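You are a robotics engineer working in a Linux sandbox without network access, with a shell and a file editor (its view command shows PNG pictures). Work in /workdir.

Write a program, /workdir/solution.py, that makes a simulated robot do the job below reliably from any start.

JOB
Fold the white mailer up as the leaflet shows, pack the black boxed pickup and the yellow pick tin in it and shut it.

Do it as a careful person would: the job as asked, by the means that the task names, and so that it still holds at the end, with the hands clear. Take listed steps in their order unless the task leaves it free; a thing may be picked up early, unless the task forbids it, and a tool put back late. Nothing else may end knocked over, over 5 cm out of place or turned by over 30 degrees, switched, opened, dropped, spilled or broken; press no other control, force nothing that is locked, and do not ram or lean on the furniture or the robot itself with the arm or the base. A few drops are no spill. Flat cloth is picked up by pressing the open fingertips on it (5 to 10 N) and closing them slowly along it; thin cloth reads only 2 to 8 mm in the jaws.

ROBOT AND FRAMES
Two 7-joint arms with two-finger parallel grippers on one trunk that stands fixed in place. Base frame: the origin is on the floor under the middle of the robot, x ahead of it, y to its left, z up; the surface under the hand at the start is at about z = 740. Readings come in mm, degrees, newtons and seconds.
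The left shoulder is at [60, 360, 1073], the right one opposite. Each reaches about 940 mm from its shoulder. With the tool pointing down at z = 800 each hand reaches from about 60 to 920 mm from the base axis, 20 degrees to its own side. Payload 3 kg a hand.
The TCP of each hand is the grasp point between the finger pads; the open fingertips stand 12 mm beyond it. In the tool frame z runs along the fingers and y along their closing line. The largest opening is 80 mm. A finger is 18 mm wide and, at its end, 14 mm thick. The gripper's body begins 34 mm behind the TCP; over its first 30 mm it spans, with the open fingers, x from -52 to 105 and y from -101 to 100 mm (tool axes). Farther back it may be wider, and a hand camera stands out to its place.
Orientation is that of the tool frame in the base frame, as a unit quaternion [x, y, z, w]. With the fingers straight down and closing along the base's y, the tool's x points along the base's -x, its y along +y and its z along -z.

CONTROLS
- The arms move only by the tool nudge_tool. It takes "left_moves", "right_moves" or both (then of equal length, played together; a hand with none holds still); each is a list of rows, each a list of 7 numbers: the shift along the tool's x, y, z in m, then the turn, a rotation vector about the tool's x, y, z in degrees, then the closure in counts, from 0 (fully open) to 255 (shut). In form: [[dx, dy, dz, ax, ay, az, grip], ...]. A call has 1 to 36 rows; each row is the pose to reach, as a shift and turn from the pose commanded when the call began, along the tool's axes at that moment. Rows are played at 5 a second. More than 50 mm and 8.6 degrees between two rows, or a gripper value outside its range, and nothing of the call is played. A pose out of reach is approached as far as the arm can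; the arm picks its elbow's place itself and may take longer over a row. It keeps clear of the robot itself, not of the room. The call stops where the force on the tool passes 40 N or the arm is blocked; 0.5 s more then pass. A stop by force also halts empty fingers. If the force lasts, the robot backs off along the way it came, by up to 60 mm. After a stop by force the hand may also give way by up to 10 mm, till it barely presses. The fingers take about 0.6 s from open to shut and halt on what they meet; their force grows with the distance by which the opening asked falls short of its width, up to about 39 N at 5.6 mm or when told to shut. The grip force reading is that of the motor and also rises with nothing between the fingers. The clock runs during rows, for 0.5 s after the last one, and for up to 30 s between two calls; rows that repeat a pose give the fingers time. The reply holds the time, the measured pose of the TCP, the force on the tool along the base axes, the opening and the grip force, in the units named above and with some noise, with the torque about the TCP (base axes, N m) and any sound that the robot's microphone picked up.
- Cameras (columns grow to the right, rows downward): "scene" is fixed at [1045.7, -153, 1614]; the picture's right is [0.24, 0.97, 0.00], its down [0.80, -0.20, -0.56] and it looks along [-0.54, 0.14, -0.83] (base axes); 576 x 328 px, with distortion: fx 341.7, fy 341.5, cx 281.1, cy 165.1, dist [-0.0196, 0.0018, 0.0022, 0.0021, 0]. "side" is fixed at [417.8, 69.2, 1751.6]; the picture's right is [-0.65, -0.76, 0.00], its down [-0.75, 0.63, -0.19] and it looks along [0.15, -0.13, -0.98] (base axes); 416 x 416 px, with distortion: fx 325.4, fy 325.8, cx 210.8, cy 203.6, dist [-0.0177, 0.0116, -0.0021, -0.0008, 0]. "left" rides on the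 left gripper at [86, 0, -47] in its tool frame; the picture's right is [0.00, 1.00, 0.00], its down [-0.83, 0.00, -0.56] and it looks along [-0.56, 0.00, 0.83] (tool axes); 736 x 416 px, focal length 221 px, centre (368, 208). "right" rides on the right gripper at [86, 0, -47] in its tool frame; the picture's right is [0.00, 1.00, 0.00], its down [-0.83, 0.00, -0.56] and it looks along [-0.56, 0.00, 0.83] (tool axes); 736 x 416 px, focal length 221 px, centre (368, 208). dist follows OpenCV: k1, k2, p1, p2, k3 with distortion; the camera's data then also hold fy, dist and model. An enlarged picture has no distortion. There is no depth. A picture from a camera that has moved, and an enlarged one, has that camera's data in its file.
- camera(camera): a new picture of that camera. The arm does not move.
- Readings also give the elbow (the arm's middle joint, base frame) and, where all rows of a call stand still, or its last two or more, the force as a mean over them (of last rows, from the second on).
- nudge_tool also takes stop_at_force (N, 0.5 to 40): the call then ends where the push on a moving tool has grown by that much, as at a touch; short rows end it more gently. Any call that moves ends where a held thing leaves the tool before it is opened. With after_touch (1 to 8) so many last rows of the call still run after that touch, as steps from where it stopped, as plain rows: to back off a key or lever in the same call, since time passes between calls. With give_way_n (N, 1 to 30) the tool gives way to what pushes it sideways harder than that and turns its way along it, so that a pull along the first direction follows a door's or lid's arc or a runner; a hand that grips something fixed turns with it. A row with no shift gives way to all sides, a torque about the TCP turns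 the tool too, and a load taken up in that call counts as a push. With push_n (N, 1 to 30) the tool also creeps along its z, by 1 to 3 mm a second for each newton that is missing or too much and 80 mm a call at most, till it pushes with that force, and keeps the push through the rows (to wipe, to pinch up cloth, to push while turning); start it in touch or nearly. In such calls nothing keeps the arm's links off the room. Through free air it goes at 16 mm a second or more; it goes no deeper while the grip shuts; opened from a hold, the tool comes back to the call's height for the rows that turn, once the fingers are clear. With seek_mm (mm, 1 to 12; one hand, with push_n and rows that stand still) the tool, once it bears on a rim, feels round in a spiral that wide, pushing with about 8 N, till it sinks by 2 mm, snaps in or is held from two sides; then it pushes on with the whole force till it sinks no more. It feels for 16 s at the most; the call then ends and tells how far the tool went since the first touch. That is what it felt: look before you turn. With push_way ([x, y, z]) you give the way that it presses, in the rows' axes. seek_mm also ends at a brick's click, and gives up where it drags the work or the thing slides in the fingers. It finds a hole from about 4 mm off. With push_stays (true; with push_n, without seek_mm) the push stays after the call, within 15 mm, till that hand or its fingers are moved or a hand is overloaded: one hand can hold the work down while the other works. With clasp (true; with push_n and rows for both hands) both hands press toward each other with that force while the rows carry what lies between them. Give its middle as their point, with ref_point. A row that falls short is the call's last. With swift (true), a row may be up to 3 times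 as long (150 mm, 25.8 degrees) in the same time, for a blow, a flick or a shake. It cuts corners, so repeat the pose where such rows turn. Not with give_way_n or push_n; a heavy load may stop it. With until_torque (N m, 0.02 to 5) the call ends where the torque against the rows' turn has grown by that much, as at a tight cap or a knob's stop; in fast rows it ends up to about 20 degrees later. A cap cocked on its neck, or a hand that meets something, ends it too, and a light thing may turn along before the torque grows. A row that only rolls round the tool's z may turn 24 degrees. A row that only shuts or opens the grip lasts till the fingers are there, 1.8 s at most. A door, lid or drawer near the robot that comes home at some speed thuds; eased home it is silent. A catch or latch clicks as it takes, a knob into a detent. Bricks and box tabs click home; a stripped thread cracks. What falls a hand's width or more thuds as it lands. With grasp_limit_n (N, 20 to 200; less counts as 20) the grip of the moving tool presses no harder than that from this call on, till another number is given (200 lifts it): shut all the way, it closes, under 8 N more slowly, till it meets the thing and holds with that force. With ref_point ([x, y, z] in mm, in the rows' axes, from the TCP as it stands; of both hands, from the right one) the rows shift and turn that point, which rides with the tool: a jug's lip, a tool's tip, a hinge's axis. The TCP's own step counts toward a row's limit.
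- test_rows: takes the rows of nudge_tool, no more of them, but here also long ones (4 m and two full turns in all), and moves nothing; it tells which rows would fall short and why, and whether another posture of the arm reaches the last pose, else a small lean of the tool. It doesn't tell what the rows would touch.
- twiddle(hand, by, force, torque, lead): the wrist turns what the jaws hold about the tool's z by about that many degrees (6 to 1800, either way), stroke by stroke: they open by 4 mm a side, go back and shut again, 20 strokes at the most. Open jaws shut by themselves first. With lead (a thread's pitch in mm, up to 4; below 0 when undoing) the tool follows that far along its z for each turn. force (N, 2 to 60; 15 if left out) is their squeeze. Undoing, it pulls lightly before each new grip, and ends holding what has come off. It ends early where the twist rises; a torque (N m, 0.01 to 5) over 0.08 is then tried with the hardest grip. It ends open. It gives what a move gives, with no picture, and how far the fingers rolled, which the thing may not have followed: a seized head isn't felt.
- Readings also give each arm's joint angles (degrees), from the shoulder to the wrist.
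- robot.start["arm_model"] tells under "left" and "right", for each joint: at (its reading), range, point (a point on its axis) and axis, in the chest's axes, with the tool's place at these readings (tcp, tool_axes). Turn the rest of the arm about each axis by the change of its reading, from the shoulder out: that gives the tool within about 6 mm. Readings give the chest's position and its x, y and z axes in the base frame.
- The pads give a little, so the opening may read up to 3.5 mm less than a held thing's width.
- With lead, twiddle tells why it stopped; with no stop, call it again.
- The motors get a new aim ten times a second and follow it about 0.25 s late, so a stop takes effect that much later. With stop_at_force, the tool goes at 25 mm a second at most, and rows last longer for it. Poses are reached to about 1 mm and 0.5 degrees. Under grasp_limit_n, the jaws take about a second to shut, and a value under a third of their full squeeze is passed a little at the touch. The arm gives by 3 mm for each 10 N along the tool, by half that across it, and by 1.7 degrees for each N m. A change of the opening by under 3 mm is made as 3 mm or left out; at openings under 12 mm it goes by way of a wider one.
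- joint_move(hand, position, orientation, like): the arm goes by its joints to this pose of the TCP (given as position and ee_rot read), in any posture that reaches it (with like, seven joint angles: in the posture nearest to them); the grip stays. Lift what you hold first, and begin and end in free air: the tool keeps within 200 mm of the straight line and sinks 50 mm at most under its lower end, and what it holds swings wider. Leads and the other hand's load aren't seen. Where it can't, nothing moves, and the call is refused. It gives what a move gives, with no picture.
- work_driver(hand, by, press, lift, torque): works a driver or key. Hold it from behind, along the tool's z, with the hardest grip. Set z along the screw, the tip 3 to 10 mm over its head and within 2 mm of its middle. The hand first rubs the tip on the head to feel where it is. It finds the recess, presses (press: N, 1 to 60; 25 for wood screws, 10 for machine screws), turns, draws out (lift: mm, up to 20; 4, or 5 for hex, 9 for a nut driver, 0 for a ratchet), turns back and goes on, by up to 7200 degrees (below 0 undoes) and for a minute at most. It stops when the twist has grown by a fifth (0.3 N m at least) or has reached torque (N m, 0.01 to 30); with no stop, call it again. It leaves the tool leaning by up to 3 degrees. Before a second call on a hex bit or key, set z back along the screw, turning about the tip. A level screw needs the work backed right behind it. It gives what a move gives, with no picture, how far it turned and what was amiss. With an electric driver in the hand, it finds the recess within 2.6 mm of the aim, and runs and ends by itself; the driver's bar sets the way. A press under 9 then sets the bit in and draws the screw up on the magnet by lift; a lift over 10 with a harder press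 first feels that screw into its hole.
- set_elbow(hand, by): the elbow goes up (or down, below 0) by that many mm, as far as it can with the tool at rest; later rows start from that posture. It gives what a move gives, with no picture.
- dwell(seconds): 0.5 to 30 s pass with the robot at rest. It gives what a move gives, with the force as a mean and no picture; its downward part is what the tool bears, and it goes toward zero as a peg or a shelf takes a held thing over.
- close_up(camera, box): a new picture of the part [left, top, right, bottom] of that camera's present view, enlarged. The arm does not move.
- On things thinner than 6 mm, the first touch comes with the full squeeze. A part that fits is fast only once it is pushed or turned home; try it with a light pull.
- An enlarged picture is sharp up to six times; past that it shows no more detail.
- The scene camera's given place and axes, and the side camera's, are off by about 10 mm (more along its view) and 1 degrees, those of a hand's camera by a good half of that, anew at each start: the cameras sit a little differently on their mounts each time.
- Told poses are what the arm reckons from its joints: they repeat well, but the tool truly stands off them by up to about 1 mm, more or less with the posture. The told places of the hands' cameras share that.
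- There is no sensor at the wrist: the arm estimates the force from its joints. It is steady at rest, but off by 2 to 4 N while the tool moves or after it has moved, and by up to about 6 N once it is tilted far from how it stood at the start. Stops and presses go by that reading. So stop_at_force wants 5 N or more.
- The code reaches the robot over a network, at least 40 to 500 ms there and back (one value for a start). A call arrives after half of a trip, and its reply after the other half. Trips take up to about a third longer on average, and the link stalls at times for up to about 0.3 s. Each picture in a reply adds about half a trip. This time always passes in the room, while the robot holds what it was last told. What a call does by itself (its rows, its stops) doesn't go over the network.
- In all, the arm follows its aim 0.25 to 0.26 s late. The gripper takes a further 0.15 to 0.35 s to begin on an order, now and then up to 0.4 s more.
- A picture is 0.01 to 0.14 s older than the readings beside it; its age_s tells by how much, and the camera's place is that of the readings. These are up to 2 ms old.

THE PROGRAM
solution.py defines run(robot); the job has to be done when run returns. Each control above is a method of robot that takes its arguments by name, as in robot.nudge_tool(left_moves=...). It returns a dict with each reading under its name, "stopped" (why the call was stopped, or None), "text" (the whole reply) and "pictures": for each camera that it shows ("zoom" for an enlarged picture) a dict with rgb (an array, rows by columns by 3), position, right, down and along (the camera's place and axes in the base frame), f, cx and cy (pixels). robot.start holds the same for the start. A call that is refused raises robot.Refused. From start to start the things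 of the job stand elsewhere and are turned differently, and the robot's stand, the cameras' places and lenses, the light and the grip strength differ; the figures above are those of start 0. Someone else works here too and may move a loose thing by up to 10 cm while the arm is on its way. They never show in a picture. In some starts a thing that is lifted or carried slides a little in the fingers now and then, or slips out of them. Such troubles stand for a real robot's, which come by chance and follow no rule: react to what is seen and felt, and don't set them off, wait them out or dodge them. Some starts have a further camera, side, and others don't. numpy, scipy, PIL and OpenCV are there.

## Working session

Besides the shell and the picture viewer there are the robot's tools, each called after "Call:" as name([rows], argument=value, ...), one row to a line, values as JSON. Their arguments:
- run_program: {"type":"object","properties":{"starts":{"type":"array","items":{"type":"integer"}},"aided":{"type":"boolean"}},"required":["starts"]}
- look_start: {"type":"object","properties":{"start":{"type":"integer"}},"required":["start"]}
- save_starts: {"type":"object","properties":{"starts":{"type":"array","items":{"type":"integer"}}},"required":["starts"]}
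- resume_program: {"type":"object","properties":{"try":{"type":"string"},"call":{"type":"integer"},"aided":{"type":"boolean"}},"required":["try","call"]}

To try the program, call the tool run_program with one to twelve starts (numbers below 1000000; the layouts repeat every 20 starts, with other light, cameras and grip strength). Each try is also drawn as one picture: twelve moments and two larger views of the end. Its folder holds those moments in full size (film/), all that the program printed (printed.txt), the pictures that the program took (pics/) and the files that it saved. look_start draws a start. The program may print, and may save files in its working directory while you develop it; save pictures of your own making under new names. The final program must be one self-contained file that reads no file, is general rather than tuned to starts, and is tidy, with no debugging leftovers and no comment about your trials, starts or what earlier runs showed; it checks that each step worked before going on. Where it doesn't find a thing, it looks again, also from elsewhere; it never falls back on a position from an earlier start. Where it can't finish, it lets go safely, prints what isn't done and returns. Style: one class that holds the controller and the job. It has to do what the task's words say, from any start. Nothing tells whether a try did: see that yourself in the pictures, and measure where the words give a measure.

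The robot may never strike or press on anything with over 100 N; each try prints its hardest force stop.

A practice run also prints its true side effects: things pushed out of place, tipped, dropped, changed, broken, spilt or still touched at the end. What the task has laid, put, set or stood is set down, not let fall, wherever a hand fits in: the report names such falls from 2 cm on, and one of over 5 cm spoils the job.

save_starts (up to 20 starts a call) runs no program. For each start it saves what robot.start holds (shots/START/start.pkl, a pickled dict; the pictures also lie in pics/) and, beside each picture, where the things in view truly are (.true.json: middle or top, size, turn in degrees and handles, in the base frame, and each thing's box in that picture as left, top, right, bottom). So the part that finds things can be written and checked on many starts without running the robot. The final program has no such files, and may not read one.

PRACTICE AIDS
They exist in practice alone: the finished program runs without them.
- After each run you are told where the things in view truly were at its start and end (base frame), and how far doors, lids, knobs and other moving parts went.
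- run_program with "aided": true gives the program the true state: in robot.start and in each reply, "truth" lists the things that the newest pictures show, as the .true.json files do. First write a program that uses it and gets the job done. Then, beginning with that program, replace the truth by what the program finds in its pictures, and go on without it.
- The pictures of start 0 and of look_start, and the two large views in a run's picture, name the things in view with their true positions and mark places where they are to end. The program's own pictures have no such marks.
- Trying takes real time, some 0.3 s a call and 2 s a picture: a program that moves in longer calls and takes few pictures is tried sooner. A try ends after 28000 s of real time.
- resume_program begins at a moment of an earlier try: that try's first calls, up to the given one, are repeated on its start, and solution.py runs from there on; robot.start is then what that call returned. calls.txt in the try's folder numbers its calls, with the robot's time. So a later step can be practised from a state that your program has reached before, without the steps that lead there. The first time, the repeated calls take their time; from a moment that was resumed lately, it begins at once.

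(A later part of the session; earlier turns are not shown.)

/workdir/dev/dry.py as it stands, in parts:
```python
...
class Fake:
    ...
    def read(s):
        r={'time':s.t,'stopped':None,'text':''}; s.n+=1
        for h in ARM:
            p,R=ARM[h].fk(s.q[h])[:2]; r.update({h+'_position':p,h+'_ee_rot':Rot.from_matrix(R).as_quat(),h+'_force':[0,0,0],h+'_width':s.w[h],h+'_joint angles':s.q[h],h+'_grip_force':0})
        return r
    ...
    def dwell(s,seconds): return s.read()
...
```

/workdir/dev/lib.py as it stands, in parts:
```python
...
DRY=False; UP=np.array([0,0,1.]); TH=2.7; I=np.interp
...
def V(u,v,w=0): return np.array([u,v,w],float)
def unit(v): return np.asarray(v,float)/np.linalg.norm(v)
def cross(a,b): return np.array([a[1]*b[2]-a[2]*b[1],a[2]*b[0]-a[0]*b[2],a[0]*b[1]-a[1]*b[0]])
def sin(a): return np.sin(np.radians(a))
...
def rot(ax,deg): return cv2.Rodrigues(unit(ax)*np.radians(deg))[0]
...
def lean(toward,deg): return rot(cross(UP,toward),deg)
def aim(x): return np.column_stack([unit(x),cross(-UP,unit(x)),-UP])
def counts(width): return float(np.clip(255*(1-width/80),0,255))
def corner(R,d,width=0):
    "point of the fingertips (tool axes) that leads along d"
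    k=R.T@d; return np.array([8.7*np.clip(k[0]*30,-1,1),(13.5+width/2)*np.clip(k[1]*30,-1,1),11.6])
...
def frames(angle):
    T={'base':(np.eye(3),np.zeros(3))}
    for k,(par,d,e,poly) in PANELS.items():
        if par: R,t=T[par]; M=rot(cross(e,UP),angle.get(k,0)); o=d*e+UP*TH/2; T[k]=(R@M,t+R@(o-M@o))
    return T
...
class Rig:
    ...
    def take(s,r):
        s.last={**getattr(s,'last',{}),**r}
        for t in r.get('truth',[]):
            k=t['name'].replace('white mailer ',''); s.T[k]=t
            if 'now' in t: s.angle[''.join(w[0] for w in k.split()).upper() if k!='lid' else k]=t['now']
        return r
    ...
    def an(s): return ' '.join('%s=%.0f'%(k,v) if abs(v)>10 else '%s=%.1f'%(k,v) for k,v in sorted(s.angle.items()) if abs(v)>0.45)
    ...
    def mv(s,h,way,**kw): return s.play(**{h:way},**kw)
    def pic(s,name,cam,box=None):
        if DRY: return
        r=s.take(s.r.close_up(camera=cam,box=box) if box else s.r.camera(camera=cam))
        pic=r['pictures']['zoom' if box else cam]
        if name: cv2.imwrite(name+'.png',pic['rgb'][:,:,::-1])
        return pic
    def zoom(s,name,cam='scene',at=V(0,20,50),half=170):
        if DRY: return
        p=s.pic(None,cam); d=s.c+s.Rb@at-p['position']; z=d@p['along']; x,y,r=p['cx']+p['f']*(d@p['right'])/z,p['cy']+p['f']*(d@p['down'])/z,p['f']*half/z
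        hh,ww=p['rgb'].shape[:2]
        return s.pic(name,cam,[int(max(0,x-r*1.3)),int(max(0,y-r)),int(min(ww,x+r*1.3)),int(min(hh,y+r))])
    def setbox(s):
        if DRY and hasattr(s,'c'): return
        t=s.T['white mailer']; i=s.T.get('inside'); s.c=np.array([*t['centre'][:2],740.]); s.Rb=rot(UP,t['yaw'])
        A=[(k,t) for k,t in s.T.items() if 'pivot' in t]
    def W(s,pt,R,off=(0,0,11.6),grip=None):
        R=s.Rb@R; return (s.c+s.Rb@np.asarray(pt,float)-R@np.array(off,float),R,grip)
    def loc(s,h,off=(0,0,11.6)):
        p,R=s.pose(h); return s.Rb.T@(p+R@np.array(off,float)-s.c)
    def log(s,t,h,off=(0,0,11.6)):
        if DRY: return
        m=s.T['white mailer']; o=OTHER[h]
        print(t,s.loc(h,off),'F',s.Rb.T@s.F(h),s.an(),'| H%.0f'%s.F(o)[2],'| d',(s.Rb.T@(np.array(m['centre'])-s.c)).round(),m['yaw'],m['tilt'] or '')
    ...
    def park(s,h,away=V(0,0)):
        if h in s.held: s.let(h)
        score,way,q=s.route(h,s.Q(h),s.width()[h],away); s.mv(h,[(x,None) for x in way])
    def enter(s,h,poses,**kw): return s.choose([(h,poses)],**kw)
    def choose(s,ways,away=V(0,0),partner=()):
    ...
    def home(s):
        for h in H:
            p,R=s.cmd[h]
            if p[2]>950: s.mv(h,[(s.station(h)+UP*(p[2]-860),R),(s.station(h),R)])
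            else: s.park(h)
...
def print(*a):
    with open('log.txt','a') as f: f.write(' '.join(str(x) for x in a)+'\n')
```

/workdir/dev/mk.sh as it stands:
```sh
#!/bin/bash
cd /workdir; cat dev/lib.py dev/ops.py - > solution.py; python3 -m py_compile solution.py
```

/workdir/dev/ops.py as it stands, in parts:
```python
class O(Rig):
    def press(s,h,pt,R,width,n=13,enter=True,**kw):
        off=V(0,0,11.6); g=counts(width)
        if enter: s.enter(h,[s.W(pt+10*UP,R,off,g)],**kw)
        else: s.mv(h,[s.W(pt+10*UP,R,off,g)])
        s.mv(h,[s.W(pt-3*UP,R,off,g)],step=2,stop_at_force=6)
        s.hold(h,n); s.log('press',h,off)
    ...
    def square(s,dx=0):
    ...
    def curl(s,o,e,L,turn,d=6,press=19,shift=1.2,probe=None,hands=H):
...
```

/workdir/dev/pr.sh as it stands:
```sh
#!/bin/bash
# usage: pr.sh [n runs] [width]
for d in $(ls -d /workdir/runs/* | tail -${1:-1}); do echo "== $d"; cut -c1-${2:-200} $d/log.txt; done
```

Call:
run_program(starts=[19], aided=true)

```text
start 19: the program ran to its end; ended at 176 s after 77 calls; force stops 2, the hardest at 43 N; side effects: none; picture: runs/058_start19/film.png
truly, at the start (base frame, mm): white mailer middle [363.0, -113.0, 741.0], turned -58.0 degrees; black boxed pickup middle [371.0, 181.0, 749.0], turned -119.0 degrees; white mailer inside top [366.0, -111.0, 743.0], turned -58.0 degrees; yellow pick tin middle [359.0, -425.0, 748.0], turned -86.0 degrees; white mailer left lid wing middle [452.0, 58.0, 741.0], turned to 0.0 degrees (shut 90.0, open 0.0); white mailer lid middle [503.0, -26.0, 741.0], turned to -0.0 degrees (shut 90.0, open 0.0); white mailer tuck flap middle [570.0, 15.0, 741.0], turned to -0.0 degrees (shut 90.0, open 0.0); white mailer left back ear middle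 [375.0, 22.0, 741.0], turned to 0.0 degrees (shut 90.0, open 0.0); white mailer back wall middle [434.0, -69.0, 741.0], turned to -0.0 degrees (shut 90.0, open 0.0); white mailer right lid wing middle [556.0, -110.0, 741.0], turned to 0.0 degrees (shut 90.0, open 0.0); white mailer left outer wall middle [300.0, -13.0, 741.0], turned to -0.0 degrees (shut 90.0, open 0.0); white mailer right inner wall middle [459.0, -269.0, 741.0], turned to 0.0 degrees (shut 90.0, open 0.0); white mailer left wall top middle [283.0, 15.0, 741.0], turned to 0.0 degrees (shut 90.0, open 0.0); white mailer right wall top middle [442.0, -242.0, 741.0], turned to 0.0 degrees (shut 90.0, open 0.0); white mailer left inner wall middle [266.0, 42.0, 741.0], turned to 0.0 degrees (shut 90.0, open 0.0); white mailer right front ear middle [350.0, -249.0, 741.0], turned to -0.0 degrees (shut 90.0, open 0.0)
truly, at the end (base frame, mm): white mailer middle [355.0, -132.0, 742.0], turned -87.0 degrees; black boxed pickup middle [371.0, 181.0, 749.0], turned -119.0 degrees; white mailer inside top [359.0, -132.0, 743.0], turned -87.0 degrees; yellow pick tin middle [359.0, -425.0, 748.0], turned -86.0 degrees; white mailer right inner wall middle [366.0, -315.0, 742.0], turned to 0.1 degrees (shut 90.0, open 0.0); white mailer left lid wing middle [515.0, -24.0, 742.0], turned to 0.0 degrees (shut 90.0, open 0.0); white mailer left inner wall middle [344.0, 51.0, 742.0], turned to 0.1 degrees (shut 90.0, open 0.0); white mailer right wall top middle [364.0, -283.0, 742.0], turned to -0.1 degrees (shut 90.0, open 0.0); white mailer left back ear middle [431.0, -19.0, 742.0], turned to 0.0 degrees (shut 90.0, open 0.0); white mailer right back ear middle [444.0, -236.0, 742.0], turned to 0.0 degrees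 (shut 90.0, open 0.0); white mailer right lid wing middle [527.0, -221.0, 742.0], turned to 0.0 degrees (shut 90.0, open 0.0); white mailer left wall top middle [346.0, 19.0, 742.0], turned to -0.1 degrees (shut 90.0, open 0.0); white mailer right outer wall middle [362.0, -250.0, 742.0], turned to 0.0 degrees (shut 90.0, open 0.0); white mailer left outer wall middle [348.0, -14.0, 742.0], turned to 0.2 degrees (shut 90.0, open 0.0); white mailer right front ear middle [280.0, -245.0, 745.0], turned to 0.0 degrees (shut 90.0, open 0.0); white mailer lid middle [520.0, -122.0, 741.0], turned to 0.0 degrees (shut 90.0, open 0.0)
truly, parts that move: white mailer left lid wing turns from 90 (shut) to 0 (open) degrees: 0 at the start, 0 to 0 on the way, 0 at the end; white mailer lid turns from 90 (shut) to 0 (open) degrees: -0 at the start, -0 to -0 on the way, 0 at the end; white mailer tuck flap turns from 90 (shut) to 0 (open) degrees: -0 at the start, -0 to -0 on the way, -0 at the end; white mailer left back ear turns from 90 (shut) to 0 (open) degrees: 0 at the start, 0 to 0 on the way, 0 at the end; white mailer back wall turns from 90 (shut) to 0 (open) degrees: -0 at the start, -0 to -0 on the way, -0 at the end; white mailer right lid wing turns from 90 (shut) to 0 (open) degrees: 0 at the start, 0 to 0 on the way, 0 at the end; white mailer left outer wall turns from 90 (shut) to 0 (open) degrees: -0 at the start, -0 to 0.4 on the way, 0.2 at the end; white mailer right inner wall turns from 90 (shut) to 0 (open) degrees: 0 at the start, 0 to 0.1 on the way, 0.1 at the end
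```

```bash
cd /workdir && sh dev/pr.sh 1 250 | grep -v "^close\|^enter"
```

```text
== /workdir/runs/058_start19
square [ 342.8 -130.   740. ] [73. 63. 53. 45. 42. 46. 52.] near 210 far 621
drag [170.7   0.8   3.7] F [-1.5  1.7  8.3]  | H6 | d [1. 3. 2.] -87.0 
more z=7.3 w=49.3 g=0 z2=0.6 [ 30.3 -48.    4.3] F [ 0.3  1.  -0.5]  | H0 | d [0. 3. 2.] -87.0 
0:0.0/1/15 1:0.0/0/16 2:0.0/0/13 3.5:0.0/0/16 5:0.0/0/14
free w=59.4 g=0 z2=8.8 [ 30.7 -41.6   6.6] F [-1.1 -2.  -0.7]  | H-0 | d [0. 3. 2.] -87.0 
POSTURE [-15.  21.  37. 162. -89.  13.  16.] [-30.  27.  50. 162. -92.  20.  16.]
more z=7.0 w=51.5 g=6 z2=-0.0 [ 30.6 -45.4   3.9] F [ 2.7 -3.9 20.5]  | H-2 | d [0. 2. 2.] -87.0 
0:1.0/6/22 1:2.1/6/22 2:3.0/6/21 3.5:4.5/6/18 5:5.8/6/20 7:7.9/6/21 9:9.7/6/19 12:0.0/0/18
free w=59.4 g=0 z2=11.8 [ 30.2 -41.1   6.1] F [ 0.1 -0.1  1.1]  | H-2 | d [0. 1. 2.] -87.0 
more z=10.0 w=52.4 g=10 z2=0.3 [ 66.6 -45.8   3.8] F [-6.9 -4.5 19.7]  | H1 | d [1. 1. 2.] -87.0 
0:0.8/10/22 1:1.9/11/21 !2:0.0/0/12
free w=59.4 g=0 z2=7.1 [ 66.6 -42.1   6.5] F [ 1.6 -0.3 -0.3]  | H1 | d [1. 4. 2.] -87.0 
more z=8.1 w=57.0 g=10 z2=0.3 [-47.9 -41.    3.7] F [-6.7 -3.2 19.2]  | H1 | d [0. 2. 2.] -87.0 
0:0.7/10/19 1:1.7/9/21 2:2.9/9/18 3.5:4.5/9/17 5:6.1/9/17 7:8.0/9/16 9:10.0/9/17 12:13.4/8/15 15:16.6/7/15 18:20.4/7/15 21:24.0/6/16 24:6.6/0/17
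free w=64.0 g=0 z2=19.4 [-48.  -37.4   5.8] F [-1.1 -2.3 -0.2] FW=6.6 | H2 | d [0. 1. 2.] -87.0 
```

```bash
cd /workdir
sh dev/mk.sh <<'E'
def run(robot):
    s=b=O(robot); b.setbox(); b.home()
    b.square(30); b.pic(None,'scene'); b.setbox(); b.soft=True
    e=V(0,-1); L=58.5; h='left'; sg=-1; off=lambda w:V(0,-sg*(w/2+13.5),11.6); first=True
    rng=np.random.default_rng(1)
    for trial in range(30):
        d=rng.choice([11,14]); press=rng.choice([13,18]); shift=rng.choice([0,2.5]); more=rng.choice([3.2,4.2]); z2=rng.choice([0.1,0.6]); o=V(rng.choice([-48,48]),-54)
        W1=L+d-13; W0=W1+10; W2=W1-more; a0=-np.degrees((2.7-z2)/W1); a1=a0+1.7*press*W1/2000
        T=lambda pt,phi,w,g=None:s.W(pt+13.5*sin(max(0,-phi))*UP,lean(-e,phi)@aim(sg*cross(UP,e)),off(w),counts(g or w))
        P=o-(d+5.5)*e+TH*UP
        if first: s.enter(h,[T(P+8*UP,0,W0),T(P,30,W0)]); first=False
        else: s.mv(h,[T(P+8*UP,0,W0)]*4)
        f0=s.F(h); n0=s.stops; r0=s.angle.get('FW',0)
        s.mv(h,[T(P-2*UP,0,W0)],step=1.4,stop_at_force=5)
        P[2]=s.loc(h,off(W0))[2]; P1=P+5*e
        s.mv(h,[T(P-1*UP,a0*.8,W0)]*2+[T(P-1*UP,a0*.8,W0,W1)]*5,step=2)
        s.mv(h,[T(P1-5*UP,a1,W1)]*3,step=1.5); z=5*np.clip(press/max(s.F(h)[2]-f0[2],1),0.8,2); P1=P1-z*UP; P2=P1+(more/2-shift)*e; n1=s.stops; w1=s.last[h+'_width']
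        s.mv(h,[T(P1,a1,W1)]*2+[T(P1-shift*e,a1,W1,W2)]*5,step=1.5); n2=s.stops
        F=s.Rb.T@(s.F(h)-f0); w=s.last[h+'_width']; t='d%d p%d s%.1f m%.1f z%.1f u%d r%.1f | g%.0f dw%.1f F%.0f,%.0f z2=%.1f'%(d,press,shift,more,z2,o[0],r0,s.last[h+'_grip_force'],w1-w,F@e,F[2],s.loc(h,V(0,sg*w/2,11.6))[2]-P[2]+TH)
        if n2==n0:
            s.mv(h,[T(P2,2,W2)],astep=1.3)
            if s.stops==n0: s.mv(h,[T(P2,12,W2)]*2,astep=2.5)
        print(t,'| FW %.0f g%.0f'%(s.angle['FW'],s.last[h+'_grip_force']),'stop',n1-n0,n2-n1,s.stops-n2)
        P2[2]=P[2]
        if s.stops==n0: s.mv(h,[T(P2-3*UP,4,W2)],step=2.5,astep=3)
        s.mv(h,[T(P2+3*UP,4,W2)]+[T(P2+3*UP,4,W2,W2+10)]*3+[T(P2+15*UP,0,W2,W2+10)],step=2.5,astep=3)
        b.setbox()
E
```

```text
(no output)
```

Call:
run_program(starts=[6], aided=true)

```text
start 6: the program ran to its end; ended at 558 s after 266 calls; force stops 8, the hardest at 51 N; side effects: none; picture: runs/059_start6/film.png
truly, at the start (base frame, mm): white mailer middle [446.0, -60.0, 741.0], turned -70.0 degrees; black boxed pickup middle [505.0, 352.0, 749.0], turned -18.0 degrees; white mailer inside top [450.0, -59.0, 743.0], turned -70.0 degrees; yellow pick tin middle [467.0, -352.0, 748.0], turned -100.0 degrees; white mailer right inner wall middle [510.0, -232.0, 741.0], turned to 0.0 degrees (shut 90.0, open 0.0); white mailer right wall top middle [498.0, -202.0, 741.0], turned to 0.0 degrees (shut 90.0, open 0.0); white mailer left lid wing middle [568.0, 89.0, 741.0], turned to 0.0 degrees (shut 90.0, open 0.0); white mailer right outer wall middle [487.0, -171.0, 741.0], turned to -0.0 degrees (shut 90.0, open 0.0); white mailer right back ear middle [561.0, -134.0, 741.0], turned to 0.0 degrees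 (shut 90.0, open 0.0); white mailer left back ear middle [486.0, 70.0, 741.0], turned to 0.0 degrees (shut 90.0, open 0.0); white mailer right front ear middle [407.0, -191.0, 741.0], turned to -0.0 degrees (shut 90.0, open 0.0); white mailer lid middle [602.0, -3.0, 741.0], turned to -0.0 degrees (shut 90.0, open 0.0); white mailer tuck flap middle [675.0, 24.0, 741.0], turned to -0.0 degrees (shut 90.0, open 0.0); white mailer right lid wing middle [636.0, -96.0, 741.0], turned to 0.0 degrees (shut 90.0, open 0.0); white mailer back wall middle [525.0, -31.0, 741.0], turned to -0.0 degrees (shut 90.0, open 0.0); white mailer left outer wall middle [406.0, 50.0, 741.0], turned to -0.0 degrees (shut 90.0, open 0.0)
truly, at the end (base frame, mm): white mailer middle [527.0, -26.0, 742.0], turned -88.0 degrees; black boxed pickup middle [505.0, 352.0, 749.0], turned -18.0 degrees; white mailer inside top [531.0, -26.0, 743.0], turned -88.0 degrees; yellow pick tin middle [467.0, -352.0, 748.0], turned -100.0 degrees; white mailer front wall middle [444.0, -29.0, 742.0], turned to 0.1 degrees (shut 90.0, open 0.0); white mailer left front ear middle [441.0, 80.0, 742.0], turned to 0.1 degrees (shut 90.0, open 0.0); white mailer left outer wall middle [523.0, 92.0, 742.0], turned to 0.0 degrees (shut 90.0, open 0.0); white mailer left wall top middle [521.0, 125.0, 742.0], turned to -0.1 degrees (shut 90.0, open 0.0); white mailer right front ear middle [449.0, -137.0, 742.0], turned to 0.1 degrees (shut 90.0, open 0.0); white mailer left inner wall middle [520.0, 157.0, 742.0], turned to 0.1 degrees (shut 90.0, open 0.0); white mailer right inner wall middle [533.0, -209.0, 742.0], turned to 0.0 degrees (shut 90.0, open 0.0); white mailer back wall middle [610.0, -23.0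, 742.0], turned to -0.0 degrees (shut 90.0, open 0.0); white mailer left back ear middle [605.0, 86.0, 742.0], turned to 0.0 degrees (shut 90.0, open 0.0); white mailer right outer wall middle [531.0, -144.0, 742.0], turned to 0.0 degrees (shut 90.0, open 0.0); white mailer right wall top middle [532.0, -177.0, 742.0], turned to -0.0 degrees (shut 90.0, open 0.0); white mailer right back ear middle [613.0, -131.0, 742.0], turned to 0.0 degrees (shut 90.0, open 0.0)
truly, parts that move: white mailer right inner wall turns from 90 (shut) to 0 (open) degrees: 0 at the start, 0 to 0.1 on the way, 0 at the end; white mailer right wall top turns from 90 (shut) to 0 (open) degrees: 0 at the start, -0.1 to 0 on the way, -0 at the end; white mailer left lid wing turns from 90 (shut) to 0 (open) degrees: 0 at the start, 0 to 0 on the way, 0 at the end; white mailer right outer wall turns from 90 (shut) to 0 (open) degrees: -0 at the start, -0 to 0.5 on the way, 0 at the end; white mailer right back ear turns from 90 (shut) to 0 (open) degrees: 0 at the start, 0 to 0 on the way, 0 at the end; white mailer left back ear turns from 90 (shut) to 0 (open) degrees: 0 at the start, 0 to 0 on the way, 0 at the end; white mailer right front ear turns from 90 (shut) to 0 (open) degrees: -0 at the start, -0 to 0.1 on the way, 0.1 at the end; white mailer lid turns from 90 (shut) to 0 (open) degrees: -0 at the start, -0 to -0 on the way, 0 at the end
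```

```bash
cd /workdir && sh dev/pr.sh 1 250 | grep -v "^close\|^enter" | sort
```

```text
== /workdir/runs/059_start6
d11 p13 s0.0 m3.2 z0.1 u48 r0.0 | g0 dw3.9 F3,14 z2=0.4 | FW 0 g0 stop 0 0 0
d11 p13 s0.0 m3.2 z0.1 u48 r0.0 | g3 dw3.0 F2,13 z2=0.4 | FW 0 g0 stop 0 0 0
d11 p13 s0.0 m3.2 z0.6 u-48 r0.5 | g10 dw0.9 F4,13 z2=0.4 | FW 0 g0 stop 0 0 0
d11 p13 s0.0 m4.2 z0.6 u48 r0.0 | g9 dw1.2 F2,11 z2=0.3 | FW 14 g6 stop 0 0 0
d11 p13 s2.5 m3.2 z0.1 u-48 r0.1 | g1 dw2.7 F7,15 z2=0.2 | FW 0 g0 stop 0 0 1
d11 p13 s2.5 m4.2 z0.1 u48 r0.0 | g1 dw3.6 F4,13 z2=0.5 | FW 0 g0 stop 0 0 0
d11 p13 s2.5 m4.2 z0.6 u-48 r0.1 | g3 dw3.0 F4,12 z2=0.2 | FW 0 g0 stop 0 0 0
d11 p13 s2.5 m4.2 z0.6 u-48 r0.5 | g2 dw3.3 F4,13 z2=0.3 | FW 0 g0 stop 0 0 0
d11 p13 s2.5 m4.2 z0.6 u48 r0.4 | g2 dw4.2 F3,12 z2=0.5 | FW 0 g0 stop 0 0 0
d11 p13 s2.5 m4.2 z0.6 u48 r0.6 | g3 dw4.2 F5,12 z2=0.3 | FW 0 g0 stop 0 0 0
d11 p18 s0.0 m3.2 z0.1 u48 r0.4 | g14 dw0.3 F3,17 z2=0.3 | FW 14 g10 stop 0 0 0
d11 p18 s0.0 m3.2 z0.6 u48 r0.6 | g8 dw1.2 F2,22 z2=-0.0 | FW 13 g6 stop 0 0 0
d11 p18 s0.0 m4.2 z0.6 u-48 r0.0 | g14 dw0.6 F4,20 z2=0.4 | FW 13 g10 stop 0 0 0
d11 p18 s0.0 m4.2 z0.6 u48 r0.4 | g13 dw0.6 F2,16 z2=0.3 | FW 0 g0 stop 0 0 1
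d11 p18 s2.5 m3.2 z0.1 u48 r0.6 | g10 dw0.3 F8,18 z2=0.1 | FW 13 g3 stop 0 0 0
d11 p18 s2.5 m3.2 z0.6 u48 r0.1 | g6 dw2.7 F4,16 z2=0.5 | FW 13 g4 stop 0 0 0
d11 p18 s2.5 m4.2 z0.1 u-48 r0.0 | g0 dw0.3 F1,2 z2=0.2 | FW 0 g0 stop 0 1 0
d14 p13 s0.0 m4.2 z0.1 u-48 r0.5 | g5 dw2.7 F2,12 z2=0.2 | FW 0 g0 stop 0 0 0
d14 p13 s0.0 m4.2 z0.1 u48 r0.7 | g11 dw1.5 F4,16 z2=0.2 | FW 0 g0 stop 0 0 1
d14 p13 s2.5 m3.2 z0.1 u48 r0.0 | g9 dw0.6 F6,18 z2=-0.0 | FW 0 g0 stop 0 0 0
d14 p13 s2.5 m3.2 z0.1 u48 r1.1 | g3 dw2.1 F3,14 z2=0.3 | FW 0 g0 stop 0 0 0
d14 p13 s2.5 m3.2 z0.6 u48 r0.0 | g2 dw3.3 F5,13 z2=0.7 | FW 0 g0 stop 0 0 0
d14 p18 s0.0 m3.2 z0.6 u-48 r0.1 | g10 dw0.0 F2,22 z2=0.2 | FW 13 g7 stop 0 0 0
d14 p18 s0.0 m3.2 z0.6 u48 r0.0 | g10 dw0.3 F4,20 z2=0.1 | FW 14 g9 stop 0 0 0
d14 p18 s0.0 m4.2 z0.1 u48 r0.1 | g13 dw0.3 F4,21 z2=0.2 | FW 13 g12 stop 0 0 0
d14 p18 s0.0 m4.2 z0.1 u48 r0.4 | g10 dw1.5 F5,21 z2=0.5 | FW 1 g0 stop 0 0 1
d14 p18 s2.5 m3.2 z0.1 u-48 r0.4 | g1 dw0.6 F-1,-1 z2=0.2 | FW 0 g1 stop 0 1 0
d14 p18 s2.5 m3.2 z0.6 u48 r0.5 | g4 dw2.1 F5,18 z2=0.3 | FW 0 g0 stop 0 0 0
d14 p18 s2.5 m4.2 z0.1 u-48 r0.0 | g1 dw1.5 F-2,-1 z2=0.7 | FW 0 g1 stop 0 1 0
d14 p18 s2.5 m4.2 z0.6 u48 r0.6 | g0 dw1.8 F-1,0 z2=0.7 | FW 0 g0 stop 0 1 0
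drag [170.8   2.    1.4] F [3.2 1.4 7.6]  | H9 | d [5. 1. 2.] -88.0 
square [448.5 -20.  740. ] [54. 58. 63. 70. 79. 88. 95.] near 306 far 717
```

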